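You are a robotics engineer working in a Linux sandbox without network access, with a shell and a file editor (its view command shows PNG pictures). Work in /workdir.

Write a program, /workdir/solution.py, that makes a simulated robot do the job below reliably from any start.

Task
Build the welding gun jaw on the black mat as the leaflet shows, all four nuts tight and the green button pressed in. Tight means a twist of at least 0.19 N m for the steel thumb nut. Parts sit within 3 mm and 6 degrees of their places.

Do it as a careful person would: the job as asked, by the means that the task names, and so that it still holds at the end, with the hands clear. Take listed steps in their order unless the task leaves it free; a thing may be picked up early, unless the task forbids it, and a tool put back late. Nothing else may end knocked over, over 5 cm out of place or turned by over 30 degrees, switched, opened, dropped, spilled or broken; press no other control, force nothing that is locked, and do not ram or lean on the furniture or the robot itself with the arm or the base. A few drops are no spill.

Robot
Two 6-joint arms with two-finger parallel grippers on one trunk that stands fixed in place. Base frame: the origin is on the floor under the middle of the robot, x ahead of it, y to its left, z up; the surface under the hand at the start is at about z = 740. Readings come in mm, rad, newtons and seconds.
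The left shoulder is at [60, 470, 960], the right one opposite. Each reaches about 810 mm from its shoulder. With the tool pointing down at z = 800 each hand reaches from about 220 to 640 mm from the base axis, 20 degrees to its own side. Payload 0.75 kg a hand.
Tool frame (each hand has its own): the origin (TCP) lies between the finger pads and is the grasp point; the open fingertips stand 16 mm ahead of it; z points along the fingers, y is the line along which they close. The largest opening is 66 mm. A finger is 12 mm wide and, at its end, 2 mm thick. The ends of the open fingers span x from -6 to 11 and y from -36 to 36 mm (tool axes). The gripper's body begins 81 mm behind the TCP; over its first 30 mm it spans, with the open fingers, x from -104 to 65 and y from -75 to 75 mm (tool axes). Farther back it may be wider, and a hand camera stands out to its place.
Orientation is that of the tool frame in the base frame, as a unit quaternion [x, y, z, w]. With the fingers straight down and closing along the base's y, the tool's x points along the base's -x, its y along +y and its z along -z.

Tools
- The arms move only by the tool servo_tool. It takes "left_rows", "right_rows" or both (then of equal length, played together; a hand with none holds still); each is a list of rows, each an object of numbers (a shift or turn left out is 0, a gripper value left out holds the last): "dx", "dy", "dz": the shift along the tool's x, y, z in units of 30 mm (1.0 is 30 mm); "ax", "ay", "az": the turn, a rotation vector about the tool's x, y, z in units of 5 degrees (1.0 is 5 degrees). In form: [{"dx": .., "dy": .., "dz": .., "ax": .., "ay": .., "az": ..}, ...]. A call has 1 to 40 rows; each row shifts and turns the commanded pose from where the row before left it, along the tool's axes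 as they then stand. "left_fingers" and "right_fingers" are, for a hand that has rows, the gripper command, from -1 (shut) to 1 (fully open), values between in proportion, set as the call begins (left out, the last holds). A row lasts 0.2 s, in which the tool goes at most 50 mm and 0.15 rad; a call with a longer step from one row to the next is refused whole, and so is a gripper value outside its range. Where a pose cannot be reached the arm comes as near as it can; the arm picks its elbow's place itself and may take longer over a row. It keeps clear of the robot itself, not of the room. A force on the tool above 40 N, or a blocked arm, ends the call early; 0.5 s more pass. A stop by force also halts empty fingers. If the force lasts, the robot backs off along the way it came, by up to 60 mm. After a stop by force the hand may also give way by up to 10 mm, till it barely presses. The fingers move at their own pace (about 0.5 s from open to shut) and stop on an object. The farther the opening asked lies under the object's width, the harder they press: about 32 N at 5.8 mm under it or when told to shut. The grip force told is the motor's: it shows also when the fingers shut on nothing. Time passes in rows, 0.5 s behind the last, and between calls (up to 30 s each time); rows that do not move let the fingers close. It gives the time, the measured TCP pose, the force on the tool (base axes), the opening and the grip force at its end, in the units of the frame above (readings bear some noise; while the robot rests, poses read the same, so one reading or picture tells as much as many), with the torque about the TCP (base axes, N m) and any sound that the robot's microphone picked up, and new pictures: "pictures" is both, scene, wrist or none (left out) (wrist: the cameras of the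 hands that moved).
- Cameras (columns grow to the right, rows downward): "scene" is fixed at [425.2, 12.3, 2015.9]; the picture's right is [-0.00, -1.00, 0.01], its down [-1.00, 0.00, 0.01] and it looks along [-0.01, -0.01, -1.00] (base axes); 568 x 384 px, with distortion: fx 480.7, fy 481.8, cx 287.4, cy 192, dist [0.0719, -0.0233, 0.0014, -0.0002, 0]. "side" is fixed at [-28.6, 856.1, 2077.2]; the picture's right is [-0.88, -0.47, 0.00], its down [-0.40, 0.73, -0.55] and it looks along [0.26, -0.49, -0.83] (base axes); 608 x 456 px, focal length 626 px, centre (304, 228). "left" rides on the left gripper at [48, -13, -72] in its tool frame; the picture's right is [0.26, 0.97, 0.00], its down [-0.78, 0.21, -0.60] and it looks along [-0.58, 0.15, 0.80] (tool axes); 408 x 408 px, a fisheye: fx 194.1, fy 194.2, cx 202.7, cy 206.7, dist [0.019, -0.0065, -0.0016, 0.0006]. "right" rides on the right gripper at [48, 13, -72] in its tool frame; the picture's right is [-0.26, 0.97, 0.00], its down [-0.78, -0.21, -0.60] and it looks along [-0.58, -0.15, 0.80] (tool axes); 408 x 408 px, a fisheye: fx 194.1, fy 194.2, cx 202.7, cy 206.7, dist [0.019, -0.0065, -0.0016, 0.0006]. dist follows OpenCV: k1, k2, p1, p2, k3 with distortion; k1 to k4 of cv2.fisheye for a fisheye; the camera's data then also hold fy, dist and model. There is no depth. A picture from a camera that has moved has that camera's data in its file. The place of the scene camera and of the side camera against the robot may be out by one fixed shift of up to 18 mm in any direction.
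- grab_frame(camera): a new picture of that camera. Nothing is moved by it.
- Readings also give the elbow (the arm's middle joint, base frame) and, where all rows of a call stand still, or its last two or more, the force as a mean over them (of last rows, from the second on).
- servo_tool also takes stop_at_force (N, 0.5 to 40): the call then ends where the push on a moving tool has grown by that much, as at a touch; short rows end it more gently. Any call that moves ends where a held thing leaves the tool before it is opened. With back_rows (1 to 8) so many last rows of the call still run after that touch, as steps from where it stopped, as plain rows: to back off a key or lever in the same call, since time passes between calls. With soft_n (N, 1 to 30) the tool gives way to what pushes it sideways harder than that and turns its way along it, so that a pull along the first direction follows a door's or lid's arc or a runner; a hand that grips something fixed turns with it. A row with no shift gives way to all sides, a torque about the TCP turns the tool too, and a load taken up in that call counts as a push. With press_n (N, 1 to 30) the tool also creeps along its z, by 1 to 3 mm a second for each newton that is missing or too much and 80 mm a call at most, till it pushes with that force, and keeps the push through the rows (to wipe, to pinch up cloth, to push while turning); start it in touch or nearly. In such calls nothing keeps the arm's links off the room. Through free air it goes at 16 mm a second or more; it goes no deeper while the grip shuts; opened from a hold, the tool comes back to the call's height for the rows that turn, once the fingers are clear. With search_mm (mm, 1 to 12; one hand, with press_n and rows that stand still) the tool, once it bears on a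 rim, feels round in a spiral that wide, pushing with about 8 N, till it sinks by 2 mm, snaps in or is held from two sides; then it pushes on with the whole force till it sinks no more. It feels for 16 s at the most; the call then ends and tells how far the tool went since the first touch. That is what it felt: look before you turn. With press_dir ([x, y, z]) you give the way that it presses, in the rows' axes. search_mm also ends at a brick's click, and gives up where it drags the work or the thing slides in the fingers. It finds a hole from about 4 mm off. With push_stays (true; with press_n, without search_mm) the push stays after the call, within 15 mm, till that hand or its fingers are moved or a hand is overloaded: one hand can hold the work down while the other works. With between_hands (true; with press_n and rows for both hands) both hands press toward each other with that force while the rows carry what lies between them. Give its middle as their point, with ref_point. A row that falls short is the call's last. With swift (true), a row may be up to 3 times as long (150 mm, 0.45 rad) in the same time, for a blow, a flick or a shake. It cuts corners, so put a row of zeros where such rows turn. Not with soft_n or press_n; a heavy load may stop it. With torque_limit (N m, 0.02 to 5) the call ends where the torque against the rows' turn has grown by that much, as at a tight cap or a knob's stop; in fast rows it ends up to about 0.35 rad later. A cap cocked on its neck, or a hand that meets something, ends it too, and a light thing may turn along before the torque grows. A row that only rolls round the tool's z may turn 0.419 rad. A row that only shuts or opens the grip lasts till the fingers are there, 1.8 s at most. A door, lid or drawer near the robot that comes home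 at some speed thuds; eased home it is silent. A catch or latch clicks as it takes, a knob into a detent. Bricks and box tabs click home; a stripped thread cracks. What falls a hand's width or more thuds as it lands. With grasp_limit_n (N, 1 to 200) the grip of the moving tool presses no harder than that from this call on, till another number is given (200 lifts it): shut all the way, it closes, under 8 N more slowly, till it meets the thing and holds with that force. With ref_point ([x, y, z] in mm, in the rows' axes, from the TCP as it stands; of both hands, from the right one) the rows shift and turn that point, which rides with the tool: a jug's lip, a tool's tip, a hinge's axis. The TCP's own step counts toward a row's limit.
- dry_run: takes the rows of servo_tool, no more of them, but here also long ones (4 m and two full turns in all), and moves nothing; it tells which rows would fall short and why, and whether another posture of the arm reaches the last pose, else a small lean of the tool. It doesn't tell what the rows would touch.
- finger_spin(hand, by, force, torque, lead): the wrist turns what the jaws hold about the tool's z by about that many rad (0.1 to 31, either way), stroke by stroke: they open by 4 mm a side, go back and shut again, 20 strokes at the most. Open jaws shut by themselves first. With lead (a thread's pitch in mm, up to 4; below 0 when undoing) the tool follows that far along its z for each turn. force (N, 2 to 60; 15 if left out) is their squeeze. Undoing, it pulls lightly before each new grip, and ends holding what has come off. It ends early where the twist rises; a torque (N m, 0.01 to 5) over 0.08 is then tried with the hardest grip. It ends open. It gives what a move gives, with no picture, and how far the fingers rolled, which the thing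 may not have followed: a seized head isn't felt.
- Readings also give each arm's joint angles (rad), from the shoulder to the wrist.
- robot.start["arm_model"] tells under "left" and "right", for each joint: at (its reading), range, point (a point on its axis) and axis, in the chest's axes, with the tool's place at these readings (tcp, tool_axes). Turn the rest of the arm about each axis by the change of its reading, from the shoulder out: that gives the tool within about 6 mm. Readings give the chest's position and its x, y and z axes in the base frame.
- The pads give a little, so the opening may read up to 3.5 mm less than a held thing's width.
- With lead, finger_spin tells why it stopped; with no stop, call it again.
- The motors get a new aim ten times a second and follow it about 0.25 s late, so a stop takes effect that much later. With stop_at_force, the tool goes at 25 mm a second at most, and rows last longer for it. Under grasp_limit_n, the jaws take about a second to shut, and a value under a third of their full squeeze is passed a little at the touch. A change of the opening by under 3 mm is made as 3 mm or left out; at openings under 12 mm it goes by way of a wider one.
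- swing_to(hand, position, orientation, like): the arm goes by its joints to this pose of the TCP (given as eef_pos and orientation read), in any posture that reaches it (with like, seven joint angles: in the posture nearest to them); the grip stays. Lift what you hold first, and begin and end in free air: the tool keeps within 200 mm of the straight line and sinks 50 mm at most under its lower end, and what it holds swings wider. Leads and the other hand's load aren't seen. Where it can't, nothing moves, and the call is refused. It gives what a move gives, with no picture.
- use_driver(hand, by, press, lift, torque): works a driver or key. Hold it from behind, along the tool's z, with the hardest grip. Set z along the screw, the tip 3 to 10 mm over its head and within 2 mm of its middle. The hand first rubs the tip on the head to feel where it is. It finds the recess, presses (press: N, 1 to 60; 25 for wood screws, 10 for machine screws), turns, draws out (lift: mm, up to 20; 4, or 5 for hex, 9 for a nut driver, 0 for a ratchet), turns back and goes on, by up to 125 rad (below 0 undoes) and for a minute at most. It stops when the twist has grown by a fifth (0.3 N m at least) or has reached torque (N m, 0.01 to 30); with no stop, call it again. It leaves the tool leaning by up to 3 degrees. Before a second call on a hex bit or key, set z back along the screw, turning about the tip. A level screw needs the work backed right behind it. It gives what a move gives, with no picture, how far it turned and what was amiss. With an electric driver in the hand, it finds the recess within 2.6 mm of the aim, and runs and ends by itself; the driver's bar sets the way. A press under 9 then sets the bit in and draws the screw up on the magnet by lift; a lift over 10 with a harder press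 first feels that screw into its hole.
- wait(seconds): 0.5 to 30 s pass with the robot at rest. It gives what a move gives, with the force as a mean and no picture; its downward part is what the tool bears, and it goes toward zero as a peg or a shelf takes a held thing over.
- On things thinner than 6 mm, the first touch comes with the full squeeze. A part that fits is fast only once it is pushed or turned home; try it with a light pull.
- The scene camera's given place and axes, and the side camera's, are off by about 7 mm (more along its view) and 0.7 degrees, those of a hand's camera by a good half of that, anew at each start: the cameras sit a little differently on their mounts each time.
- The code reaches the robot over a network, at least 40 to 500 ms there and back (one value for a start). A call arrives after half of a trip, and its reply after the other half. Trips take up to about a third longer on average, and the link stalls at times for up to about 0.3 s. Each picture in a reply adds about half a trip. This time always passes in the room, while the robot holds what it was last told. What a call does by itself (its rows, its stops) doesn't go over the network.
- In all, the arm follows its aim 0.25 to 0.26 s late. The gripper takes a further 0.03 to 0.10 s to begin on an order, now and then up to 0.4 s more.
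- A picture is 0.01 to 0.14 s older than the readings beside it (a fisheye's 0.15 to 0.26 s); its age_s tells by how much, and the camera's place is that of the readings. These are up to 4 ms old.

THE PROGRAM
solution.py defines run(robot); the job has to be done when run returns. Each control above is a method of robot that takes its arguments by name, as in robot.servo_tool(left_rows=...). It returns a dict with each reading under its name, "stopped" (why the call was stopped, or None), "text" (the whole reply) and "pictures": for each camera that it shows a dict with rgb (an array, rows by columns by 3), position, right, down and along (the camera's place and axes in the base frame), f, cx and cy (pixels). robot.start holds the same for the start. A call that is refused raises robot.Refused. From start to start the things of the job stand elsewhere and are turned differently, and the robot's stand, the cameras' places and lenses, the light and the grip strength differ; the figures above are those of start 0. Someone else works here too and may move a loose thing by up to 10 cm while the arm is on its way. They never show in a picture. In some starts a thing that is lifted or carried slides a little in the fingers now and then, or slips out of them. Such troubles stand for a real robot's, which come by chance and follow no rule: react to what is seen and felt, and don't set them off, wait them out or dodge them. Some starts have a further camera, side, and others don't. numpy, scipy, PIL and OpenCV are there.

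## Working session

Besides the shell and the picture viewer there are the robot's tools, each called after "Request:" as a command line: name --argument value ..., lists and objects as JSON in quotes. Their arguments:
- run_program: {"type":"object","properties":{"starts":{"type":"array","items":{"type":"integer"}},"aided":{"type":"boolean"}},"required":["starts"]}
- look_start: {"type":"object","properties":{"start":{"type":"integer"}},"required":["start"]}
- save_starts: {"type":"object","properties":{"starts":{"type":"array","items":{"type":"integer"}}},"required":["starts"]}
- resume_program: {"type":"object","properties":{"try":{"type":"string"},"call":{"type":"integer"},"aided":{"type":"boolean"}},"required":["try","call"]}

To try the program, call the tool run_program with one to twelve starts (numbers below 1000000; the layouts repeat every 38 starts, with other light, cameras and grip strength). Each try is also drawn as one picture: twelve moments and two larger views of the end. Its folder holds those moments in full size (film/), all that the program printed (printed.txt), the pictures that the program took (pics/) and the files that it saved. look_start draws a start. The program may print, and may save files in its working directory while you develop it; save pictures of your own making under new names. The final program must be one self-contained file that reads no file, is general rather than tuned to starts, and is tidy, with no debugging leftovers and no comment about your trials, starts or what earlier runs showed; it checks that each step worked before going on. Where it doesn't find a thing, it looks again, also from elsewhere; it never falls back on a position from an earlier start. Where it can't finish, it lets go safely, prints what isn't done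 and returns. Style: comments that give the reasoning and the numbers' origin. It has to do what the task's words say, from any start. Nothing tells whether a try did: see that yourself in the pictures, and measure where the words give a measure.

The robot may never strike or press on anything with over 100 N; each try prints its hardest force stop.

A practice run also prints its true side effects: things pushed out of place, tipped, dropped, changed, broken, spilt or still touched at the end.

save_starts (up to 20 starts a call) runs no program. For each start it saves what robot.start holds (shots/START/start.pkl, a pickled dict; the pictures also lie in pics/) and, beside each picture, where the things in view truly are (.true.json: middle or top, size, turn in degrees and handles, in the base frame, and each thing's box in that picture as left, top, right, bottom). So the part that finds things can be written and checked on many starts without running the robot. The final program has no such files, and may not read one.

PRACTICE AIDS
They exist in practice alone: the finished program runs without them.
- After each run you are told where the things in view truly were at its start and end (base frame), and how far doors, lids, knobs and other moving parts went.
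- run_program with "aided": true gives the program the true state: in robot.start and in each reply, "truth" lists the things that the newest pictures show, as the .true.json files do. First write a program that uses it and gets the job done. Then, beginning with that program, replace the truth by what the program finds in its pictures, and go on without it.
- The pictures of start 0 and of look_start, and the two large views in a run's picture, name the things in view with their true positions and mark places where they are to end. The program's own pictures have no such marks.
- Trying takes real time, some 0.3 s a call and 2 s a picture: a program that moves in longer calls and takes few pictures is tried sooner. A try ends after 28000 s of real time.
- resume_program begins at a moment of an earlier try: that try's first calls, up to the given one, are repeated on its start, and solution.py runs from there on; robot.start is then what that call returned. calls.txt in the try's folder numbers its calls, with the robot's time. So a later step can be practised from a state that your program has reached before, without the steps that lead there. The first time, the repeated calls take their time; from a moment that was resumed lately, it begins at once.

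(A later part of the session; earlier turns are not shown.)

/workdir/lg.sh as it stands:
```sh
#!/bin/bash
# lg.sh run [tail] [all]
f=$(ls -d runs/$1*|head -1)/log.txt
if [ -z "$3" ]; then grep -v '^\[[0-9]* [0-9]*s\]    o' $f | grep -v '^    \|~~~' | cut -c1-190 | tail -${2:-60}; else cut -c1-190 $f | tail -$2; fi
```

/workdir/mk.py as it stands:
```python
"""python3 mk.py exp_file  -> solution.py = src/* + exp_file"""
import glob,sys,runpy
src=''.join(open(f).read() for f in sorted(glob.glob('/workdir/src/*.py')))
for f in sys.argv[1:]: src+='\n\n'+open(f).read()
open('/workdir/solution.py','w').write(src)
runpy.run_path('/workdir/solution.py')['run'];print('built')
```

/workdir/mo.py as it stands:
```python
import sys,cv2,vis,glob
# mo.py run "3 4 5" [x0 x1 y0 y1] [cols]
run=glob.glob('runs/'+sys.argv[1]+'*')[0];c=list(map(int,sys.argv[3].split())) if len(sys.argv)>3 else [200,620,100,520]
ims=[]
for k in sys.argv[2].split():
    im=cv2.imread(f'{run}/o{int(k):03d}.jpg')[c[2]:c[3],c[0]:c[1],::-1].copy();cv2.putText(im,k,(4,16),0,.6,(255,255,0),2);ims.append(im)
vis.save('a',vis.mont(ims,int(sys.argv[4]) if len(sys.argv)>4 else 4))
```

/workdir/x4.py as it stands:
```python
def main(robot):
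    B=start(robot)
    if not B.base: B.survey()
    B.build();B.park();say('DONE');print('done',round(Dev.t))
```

```bash
cd /workdir; ./lg.sh 035 400 all | grep -v "    o\|  foot\|gate\|plan" | sed "s/'top'.*781.0, //; s/REPLY servo_tool//" | cut -c1-130 | tail -110
```

```text
[432 1476s]     TRUE steel thumb nut [123.9  50.4  62.3] yaw 51.0 tilt 0 foot/top [54.7 70.7]
[432 1476s]     TRUE steel thumb nut [98.1  0.3 59.3] yaw 168.0 tilt 0 foot/top [51.7 67.7]
[432 1476s]   stroke right lean 15 arc 142 cpu0.2
[435 1489s]     TRUE {'A': (-89, 794), 'B': (168, 794), 'P': (51, 797), 822.0])}
[436 1491s]     TRUE {'A': (-89, 794), 'B': (168, 794), 'P': (51, 797), 822.0])}
[437 1497s]    made 142 M0.02 F[-5.2 -6.7 -0.4] w23.5 25.3
[438 1502s]     TRUE {'A': (-89, 794), 'B': (168, 794), 'P': (-93, 796), 822.0])}
[440 1509s]    made 142 M0.02 F[-5.2 -6.4  0.5] w23.9 25.1
[441 1515s]     TRUE {'A': (-90, 794), 'B': (167, 794), 'P': (124, 796), 822.0])}
[443 1523s]    made 142 M0.02 F[-3.3 -4.3 -1.9] w23.9 25.6
[444 1529s]     TRUE {'A': (-90, 794), 'B': (167, 794), 'P': (-16, 795), 822.0])}
[446 1536s]    made 142 M0.01 F[-4.2 -5.8 -0.7] w23.4 24.9
[447 1542s]     TRUE {'A': (-90, 794), 'B': (167, 794), 'P': (-158, 795), 822.0])}
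[448 1547s]    made 142 M0.04 F[-3.8 -5.7 -0.4] w23.6 25.1
[449 1553s]     TRUE {'A': (-90, 794), 'B': (167, 794), 'P': (58, 794), 822.0])}
[450 1559s]    made 142 M0.01 F[-4.2 -5.7 -1.1] w23.9 24.9
[451 1564s]     TRUE {'A': (-90, 794), 'B': (167, 794), 'P': (-85, 794), 822.0])}
[452 1570s]    made 142 M0.02 F[-4.8 -4.8  0. ] w23.8 25.2
[453 1576s]     TRUE {'A': (-90, 794), 'B': (167, 794), 'P': (135, 793), 822.0])}
[454 1582s]    made 142 M0.00 F[-4.7 -5.2 -1.6] w23.4 25.0
[455 1587s]     TRUE {'A': (-90, 794), 'B': (167, 794), 'P': (-7, 793), 822.0])}
[456 1593s]    made 142 M0.00 F[-6.5 -7.3 -0.3] w23.8 25.0
[457 1599s]     TRUE {'A': (-90, 794), 'B': (167, 794), 'P': (-151, 792), 822.0])}
[458 1604s]    made 142 M0.02 F[-5.5 -6.3 -0.3] w23.9 25.5
[459 1610s]     TRUE {'A': (-90, 794), 'B': (168, 794), 'P': (67, 792), 822.0])}
[460 1616s]    made 142 M0.00 F[-6.2 -6.1 -0.3] w23.6 25.2
[461 1622s]     TRUE {'A': (-87, 794), 'B': (174, 794), 'P': (-72, 791), 822.0])}
[462 1628s]    made 142 M0.02 F[-6.2 -7.9  1.1] w23.5 25.3
[463 1633s]     TRUE {'A': (-84, 794), 'B': (177, 794), 'P': (144, 791), 822.0])}
[464 1640s]    made 142 M0.02 F[-3.1 -3.2  0.1] w23.8 25.3
[465 1646s]     TRUE {'A': (-82, 794), 'B': (179, 794), 'P': (1, 790), 822.0])}
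[470 1656s]    made 142 M0.04 F[-6.2 -7.2 -0.2] w23.9 25.2
[471 1661s]     TRUE {'A': (-79, 794), 'B': (-179, 794), 'P': (-140, 790), 822.0])}
[476 1670s]    made 142 M0.02 F[-3.4 -4.4 -0.2] w23.5 25.1
[477 1676s]     TRUE {'A': (-77, 794), 'B': (-177, 794), 'P': (80, 789), 822.0])}
[482 1685s]    made 142 M0.25 F[-4.1 -5.2 -0.2] w23.9 25.0
[483 1690s]     TRUE {'A': (-77, 794), 'B': (-177, 794), 'P': (34, 789), 822.0])}
[492 1702s]    made 105 M0.21 F[-4.3 -5.5 -0.1] w23.8 25.0
[493 1704s]   TIGHT 0.25 foot 2.4
[493 1704s] SEAT 18 thumb nut
[497 1718s]   confirm True [403. 460. 748.] [('nut', 113, 0.85, 0), ('nut', 104, 0.67, 180), ('nut', 62, 0.64, 74)] cpu0.3
[501 1726s]   hold w23.5 mid [ 3.37  0.01 12.03]
[506 1743s]      wobble
[509 1751s] SEAT 18 thumb nut
[510 1752s]   RESULT [-0.31 -0.05  1.22] z 55.2 tilt 0.7 base [399.63  65.89] -90.1
[510 1752s]     TRUE steel thumb nut [ 2.9  1.4 59.4] yaw -77.0 tilt 0 foot/top [51.7 67.7]
[510 1752s]     TRUE steel thumb nut [122.8  50.6  54.3] yaw 31.0 tilt 0 foot/top [46.7 62.7]
[510 1752s]     TRUE steel thumb nut [97.9  0.6 59.3] yaw -177.0 tilt 0 foot/top [51.7 67.7]
[510 1752s]     TRUE steel thumb nut [ -1.3 101.3  62.4] yaw 88.0 tilt 0 foot/top [54.7 70.7]
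[510 1752s]   stroke left lean 10 arc 165 cpu0.1
[511 1760s]     TRUE {'A': (-77, 794), 'B': (-177, 794), 'C': (88, 797), 'P': (31, 789), 822.0])}
[512 1762s]     TRUE {'A': (-77, 794), 'B': (-177, 794), 'C': (88, 797), 'P': (31, 789), 822.0])}
[514 1771s]    made 165 M0.03 F[-11.6  10.    2.3] w23.5 24.8
[515 1777s]     TRUE {'A': (-77, 794), 'B': (-177, 794), 'C': (-80, 796), 'P': (31, 789), 822.0])}
[516 1783s]    made 165 M0.03 F[-10.8   7.4   0.5] w23.9 24.7
[517 1790s]     TRUE {'A': (-77, 794), 'B': (-177, 794), 'C': (117, 795), 'P': (31, 789), 822.0])}
[518 1796s]    made 165 M0.01 F[-8.9  6.8 -1.3] w23.5 25.1
[519 1802s]     TRUE {'A': (-76, 794), 'B': (-177, 794), 'C': (-50, 795), 'P': (31, 789), 822.0])}
[520 1809s]    made 165 M0.01 F[-10.1   6.8  -0.8] w23.9 25.2
[521 1815s]     TRUE {'A': (-76, 794), 'B': (-177, 794), 'C': (146, 794), 'P': (30, 789), 822.0])}
[522 1823s]    made 165 M0.04 F[-8.2  6.3  0.2] w23.5 24.2
[523 1829s]     TRUE {'A': (-75, 794), 'B': (-177, 794), 'C': (-20, 794), 'P': (31, 789), 822.0])}
[524 1836s]    made 165 M0.03 F[-9.4  7.   1. ] w23.9 25.2
[525 1843s]     TRUE {'A': (-74, 794), 'B': (-177, 794), 'C': (177, 793), 'P': (31, 789), 822.0])}
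[526 1851s]    made 165 M0.01 F[-11.2   9.9   2. ] w23.5 25.5
[527 1857s]     TRUE {'A': (-74, 794), 'B': (-177, 794), 'C': (10, 793), 'P': (31, 789), 822.0])}
[528 1864s]    made 165 M0.00 F[-8.6  7.9  1.5] w23.9 24.9
[529 1870s]     TRUE {'A': (-75, 794), 'B': (-177, 794), 'C': (-154, 792), 'P': (31, 789), 822.0])}
[530 1879s]    made 165 M0.04 F[-11.2   7.5   1.5] w23.5 25.3
[531 1885s]     TRUE {'A': (-75, 794), 'B': (-177, 794), 'C': (39, 791), 'P': (31, 789), 822.0])}
[532 1892s]    made 165 M0.02 F[-10.    7.7  -0.5] w23.9 24.3
[533 1899s]     TRUE {'A': (-75, 794), 'B': (-177, 794), 'C': (-124, 791), 'P': (31, 789), 822.0])}
[538 1910s]    made 165 M0.06 F[-11.9   9.    0.8] w23.5 25.0
[539 1917s]     TRUE {'A': (-75, 794), 'B': (-177, 794), 'C': (69, 790), 'P': (31, 789), 822.0])}
[544 1926s]    made 165 M0.07 F[-8.5  7.6  0.3] w23.9 25.6
[545 1932s]     TRUE {'A': (-75, 794), 'B': (-178, 794), 'C': (-94, 790), 'P': (31, 789), 822.0])}
[552 1945s]    made 165 M0.19 F[-8.9  6.5  0.3] w23.5 25.3
[553 1951s]     TRUE {'A': (-75, 794), 'B': (-178, 794), 'C': (100, 789), 'P': (31, 789), 822.0])}
[563 1965s]    made 105 M0.26 F[-8.3  6.5 -0.2] w23.4 24.8
[564 1967s]   TIGHT 0.26 foot 1.5
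[564 1967s] SEAT 19 green button
[566 1974s]   confirm True [613. 210. 747.] [('button', 105, 0.98, 1), ('button', 94, 0.73, 179), ('button', 72, 0.67, 75)] cpu0.4
[569 1980s]   hold w18.4 mid [ 3.84  0.01 16.89]
[575 1995s] SEAT 19 green button
[576 1996s]   RESULT [-0.14  0.26 -1.76] z 41.2 tilt 0.6 base [403.89  65.15] -92.1
[576 1996s]     TRUE green trigger button [53.7 97.1 50.4] yaw 92.0 tilt 0 foot/top [40.7 60.7]
[579 2003s]     None heard: snap
[584 2014s] SLIDE [-0.56  8.65 -0.02  0.    0.08  2.47]
[596 2035s]   slide False [ 3.83  1.32 -0.06 -0.02  0.15  0.55]
[596 2035s] SLIDE [ 3.83  1.32 -0.06 -0.02  0.15  0.55]
[608 2054s]   slide False [ 2.66  1.24  0.02 -0.03  0.16  0.64]
[608 2054s] SLIDE [ 2.66  1.24  0.02 -0.03  0.16  0.64]
[620 2072s]   slide False [ 2.3   1.51 -0.08  0.01  0.19  0.58]
[620 2072s] SLIDE [ 2.3   1.51 -0.08  0.01  0.19  0.58]
[632 2090s]   slide False [ 2.05  1.59 -0.05  0.01  0.16  0.53]
[632 2090s] SLIDE [ 2.05  1.59 -0.05  0.01  0.16  0.53]
[644 2109s]   slide False [ 1.82  1.84 -0.01  0.01  0.16  0.37]
[644 2109s] SLIDE [ 1.82  1.84 -0.01  0.01  0.16  0.37]
[656 2127s]   slide False [ 1.51  1.74  0.08 -0.03  0.2   0.45]
[656 2127s] SLIDE [ 1.51  1.74  0.08 -0.03  0.2   0.45]
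[668 2145s]   slide False [ 1.6   1.44  0.09 -0.03  0.16  0.36]
[668 2145s] SLIDE [ 1.6   1.44  0.09 -0.03  0.16  0.36]
[680 2163s]   slide False [ 1.55  1.63 -0.04 -0.    0.17  0.42]
[680 2163s] SLIDE [ 1.55  1.63 -0.04 -0.    0.17  0.42]
[692 2182s]   slide False [ 0.87  1.24 -0.03  0.01  0.14  0.41]
[692 2182s] SLIDE [ 0.87  1.24 -0.03  0.01  0.14  0.41]
[704 2200s]   slide False [ 0.45  0.95  0.02 -0.04  0.18  0.28]
[704 2200s] SLIDE [ 0.45  0.95  0.02 -0.04  0.18  0.28]
[704 2200s]   slide True [ 0.45  0.95  0.02 -0.04  0.18  0.28]
[706 2207s] DONE
```

```bash
cd /workdir; grep "^\[4[5-9]" runs/035_start1/log.txt | grep "    o\|foot " | cut -c1-120 | head -30; python3 mo.py 035 "12 14 16 18" "0 816 0 816" 2
```

```text
[451 1564s]    o8 r 0.75 s1.4 n6 F[-7.29 -7.16  0.56] w35.9 z818 cpu0.1
[451 1564s]    foot 52.9 miss [1.7 0.6 1.2] base [400.   66.3] -88.9
[453 1576s]    o9 r 0.77 s1.6 n6 F[-7.01 -6.02  0.08] w35.8 z817 cpu0.1
[453 1576s]    foot 52.4 miss [ 1.2 -0.1  1. ] base [399.9  66. ] -88.9
[455 1587s]    o10 r 0.76 s1.4 n6 F[-7.79 -6.8   0.14] w36.4 z817 cpu0.1
[455 1587s]    foot 51.8 miss [ 0.6 -0.3  1.1] base [399.8  65.9] -88.9
[457 1599s]    o11 r 0.75 s1.4 n6 F[-7.19 -6.74  0.4 ] w35.8 z816 cpu0.1
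[457 1599s]    foot 51.3 miss [1.3 0.4 1.1] base [399.8  65.9] -89.1
[459 1610s]    o12 r 0.73 s1.0 n6 F[-7.66 -6.84  0.24] w35.9 z815 cpu0.1
[459 1610s]    foot 50.8 miss [ 2.  -1.2  0.5] base [399.8  65.8] -89.1
[461 1622s]    o13 r 0.74 s1.2 n6 F[-7.34 -6.87  0.44] w35.6 z814 cpu0.1
[461 1622s]    foot 50.4 miss [ 0.3 -1.  -0.5] base [399.8  65.7] -89.3
[463 1633s]    o14 r 0.73 s1.6 n7 F[-7.71 -7.07  0.36] w36.5 z815 cpu0.1
[463 1633s]    foot 49.9 miss [3.5 1.4 1.3] base [399.8  65.5] -89.7
[465 1646s]    o15 r 0.72 s1.5 n6 F[-6.91 -7.08  0.66] w35.8 z813 cpu0.1
[465 1646s]    foot 49.4 miss [ 0.1 -1.2 -0. ] base [399.9  65.6] -89.7
[471 1661s]    o16 r 0.73 s1.6 n6 F[-7.06 -6.81  0.  ] w35.9 z815 cpu0.1
[471 1661s]    foot 48.9 miss [1.6 0.3 1.9] base [399.7  65.2] -90.0
[477 1676s]    o17 r 0.73 s1.4 n6 F[-7.03 -6.58  0.24] w36.5 z813 cpu0.1
[477 1676s]    foot 48.4 miss [1.5 0.2 0.3] base [399.6  65.2] -90.1
[483 1690s]    o18 r 0.78 s1.5 n8 F[-6.66 -5.45  0.8 ] w35.9 z813 cpu0.1
[483 1690s]    foot 48.4 miss [ 1.2 -0.4  0.4] base [399.4  64.7] -90.1
[493 1704s]   TIGHT 0.25 foot 2.4
[496 1714s]    o19 l 0.86 s0.8 n1 F[0.76 0.06 1.81] w65.5 z812 cpu0.0
[497 1718s]    o20 l 0.61 s0.5 n1 F[-2.99  0.61  1.42] w65.5 z807 cpu0.0
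[498 1721s]    o21 l 0.43 s1.8 n1 F[-4.09 -0.16  1.09] w40.6 z791 cpu0.0
[499 1723s]    o22 l 0.72 s1.2 n2 F[-0.13  0.24  1.9 ] w40.6 z760 cpu0.0
```

View /workdir/v/a.png

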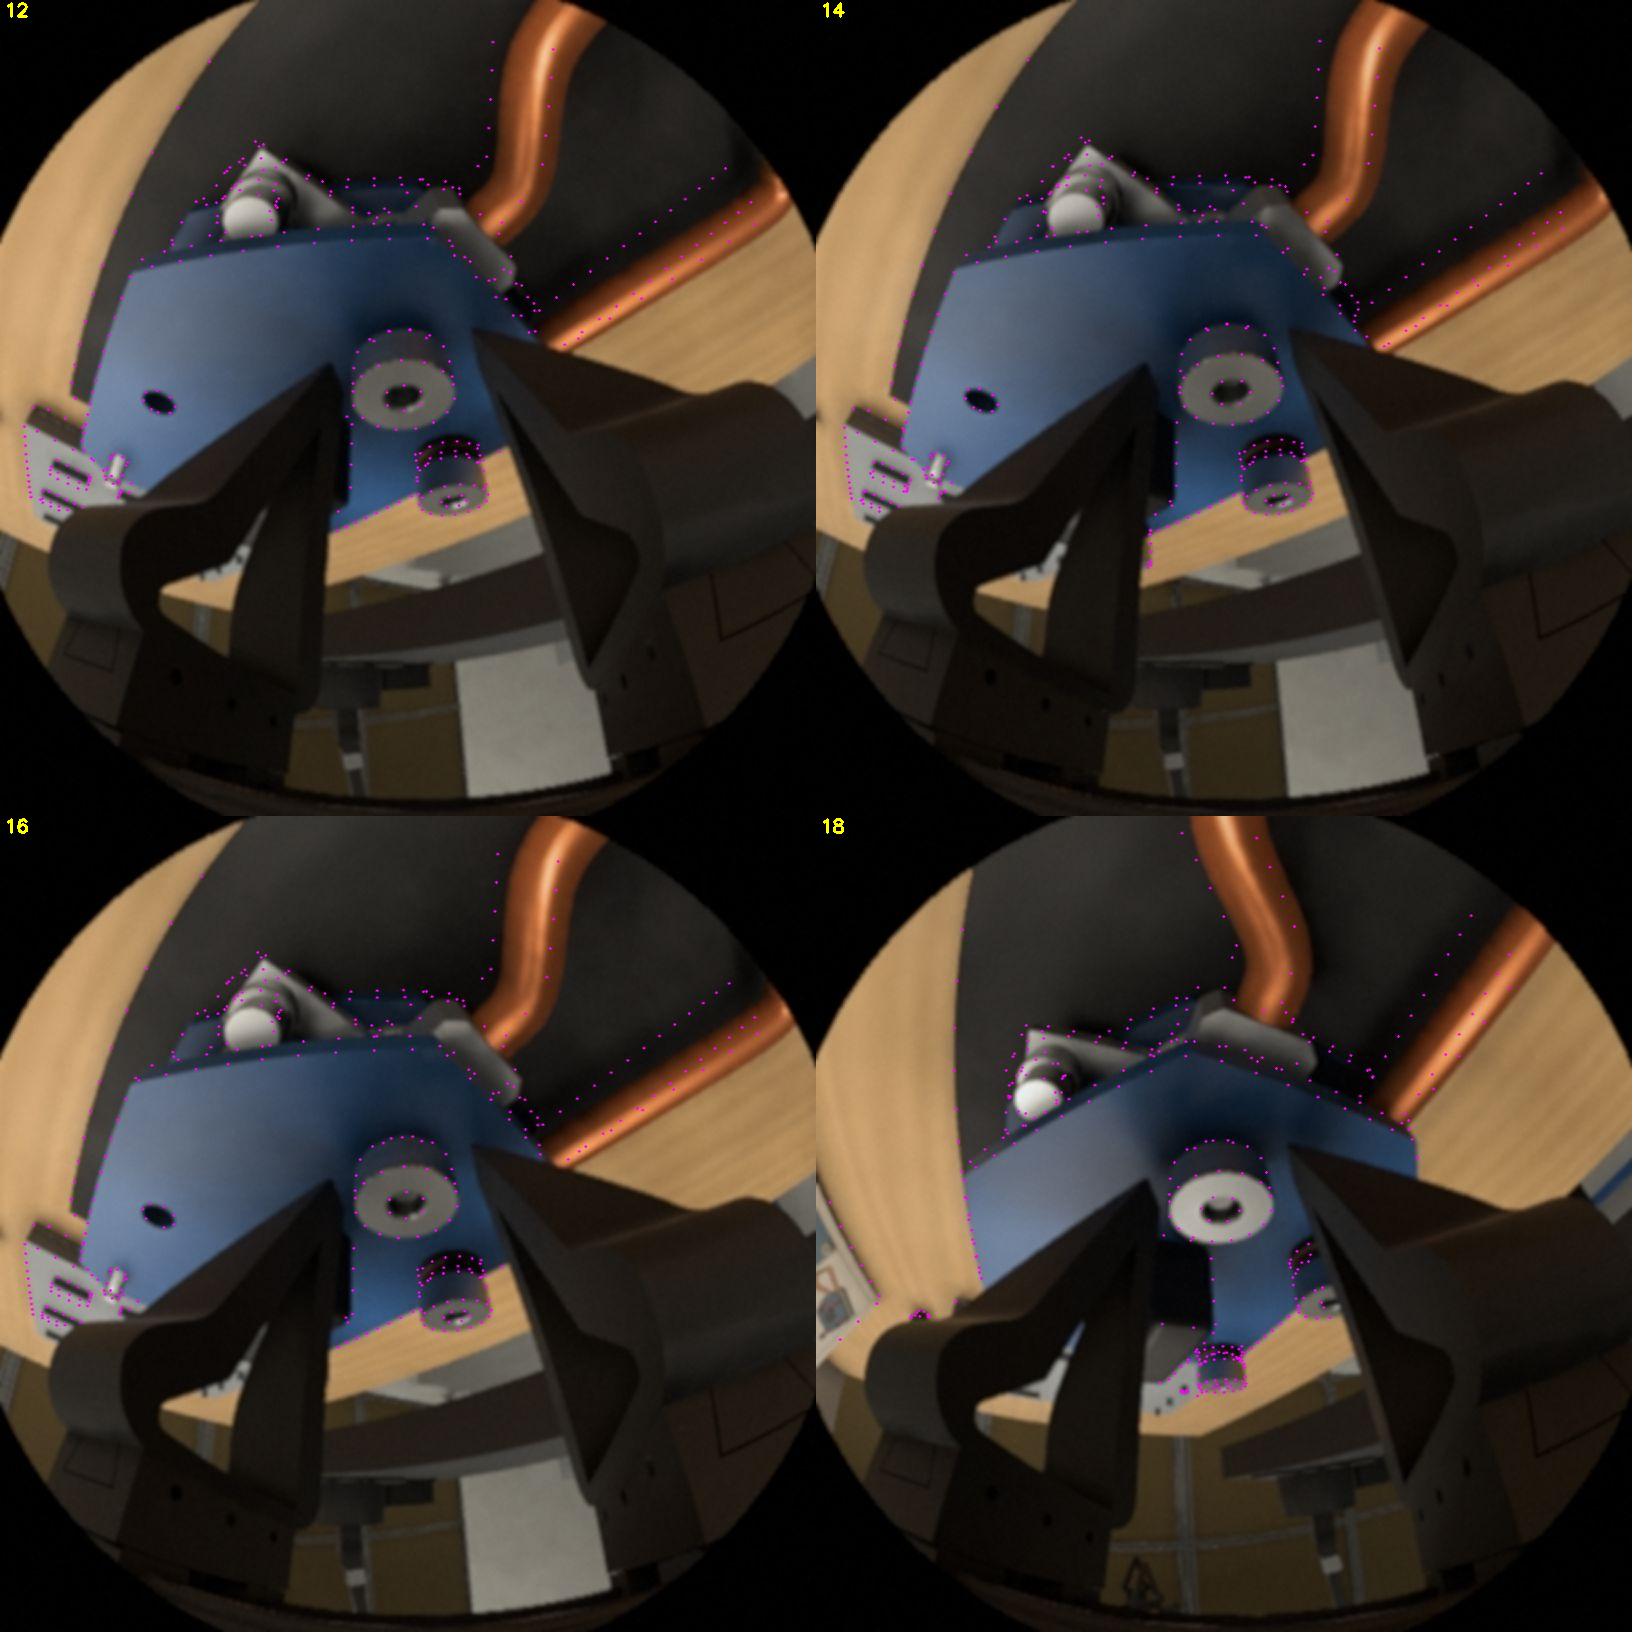

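```bash
cd /workdir; ls; wc -l src/*.py dv.py x4.py mk.py
```

```text
aid.py
built.py
bundle.pkl
bundle.py
bundle2.pkl
ck.py
dev.py
dv.py
exp_base.py
fing.pkl
fing.py
fing2.pkl
kin.py
lg.sh
mk.py
mo.py
models_dev.py
pics
runs
shots
solution.py
src
src_bak1
start0
t1.py
t10.py
t11.py
t12.py
t13.py
t14.py
t15.py
t16.py
t17.py
t18.py
t19.py
t2.py
t20.py
t21.py
t22.py
t23.py
t24.py
t25.py
t26.py
t27.py
t28.py
t29.py
t3.py
t30.py
t4.py
t5.py
t6.py
t7.py
t8.py
t9.py
tab.py
v
vis.py
x1.py
x2.py
x3.py
x4.py
x5.py
x6.py
x7.py
x8.py
x9.py
xl.py
   265 src/a_geometry.py
   155 src/b_camera.py
   114 src/c_parts.py
   223 src/d_belief.py
   292 src/e_arm.py
   122 src/f_eyes.py
   489 src/g_finder.py
   245 src/h_planner.py
   255 src/i_hands.py
   444 src/j_build.py
   127 dv.py
     4 x4.py
     6 mk.py
  2741 total
```

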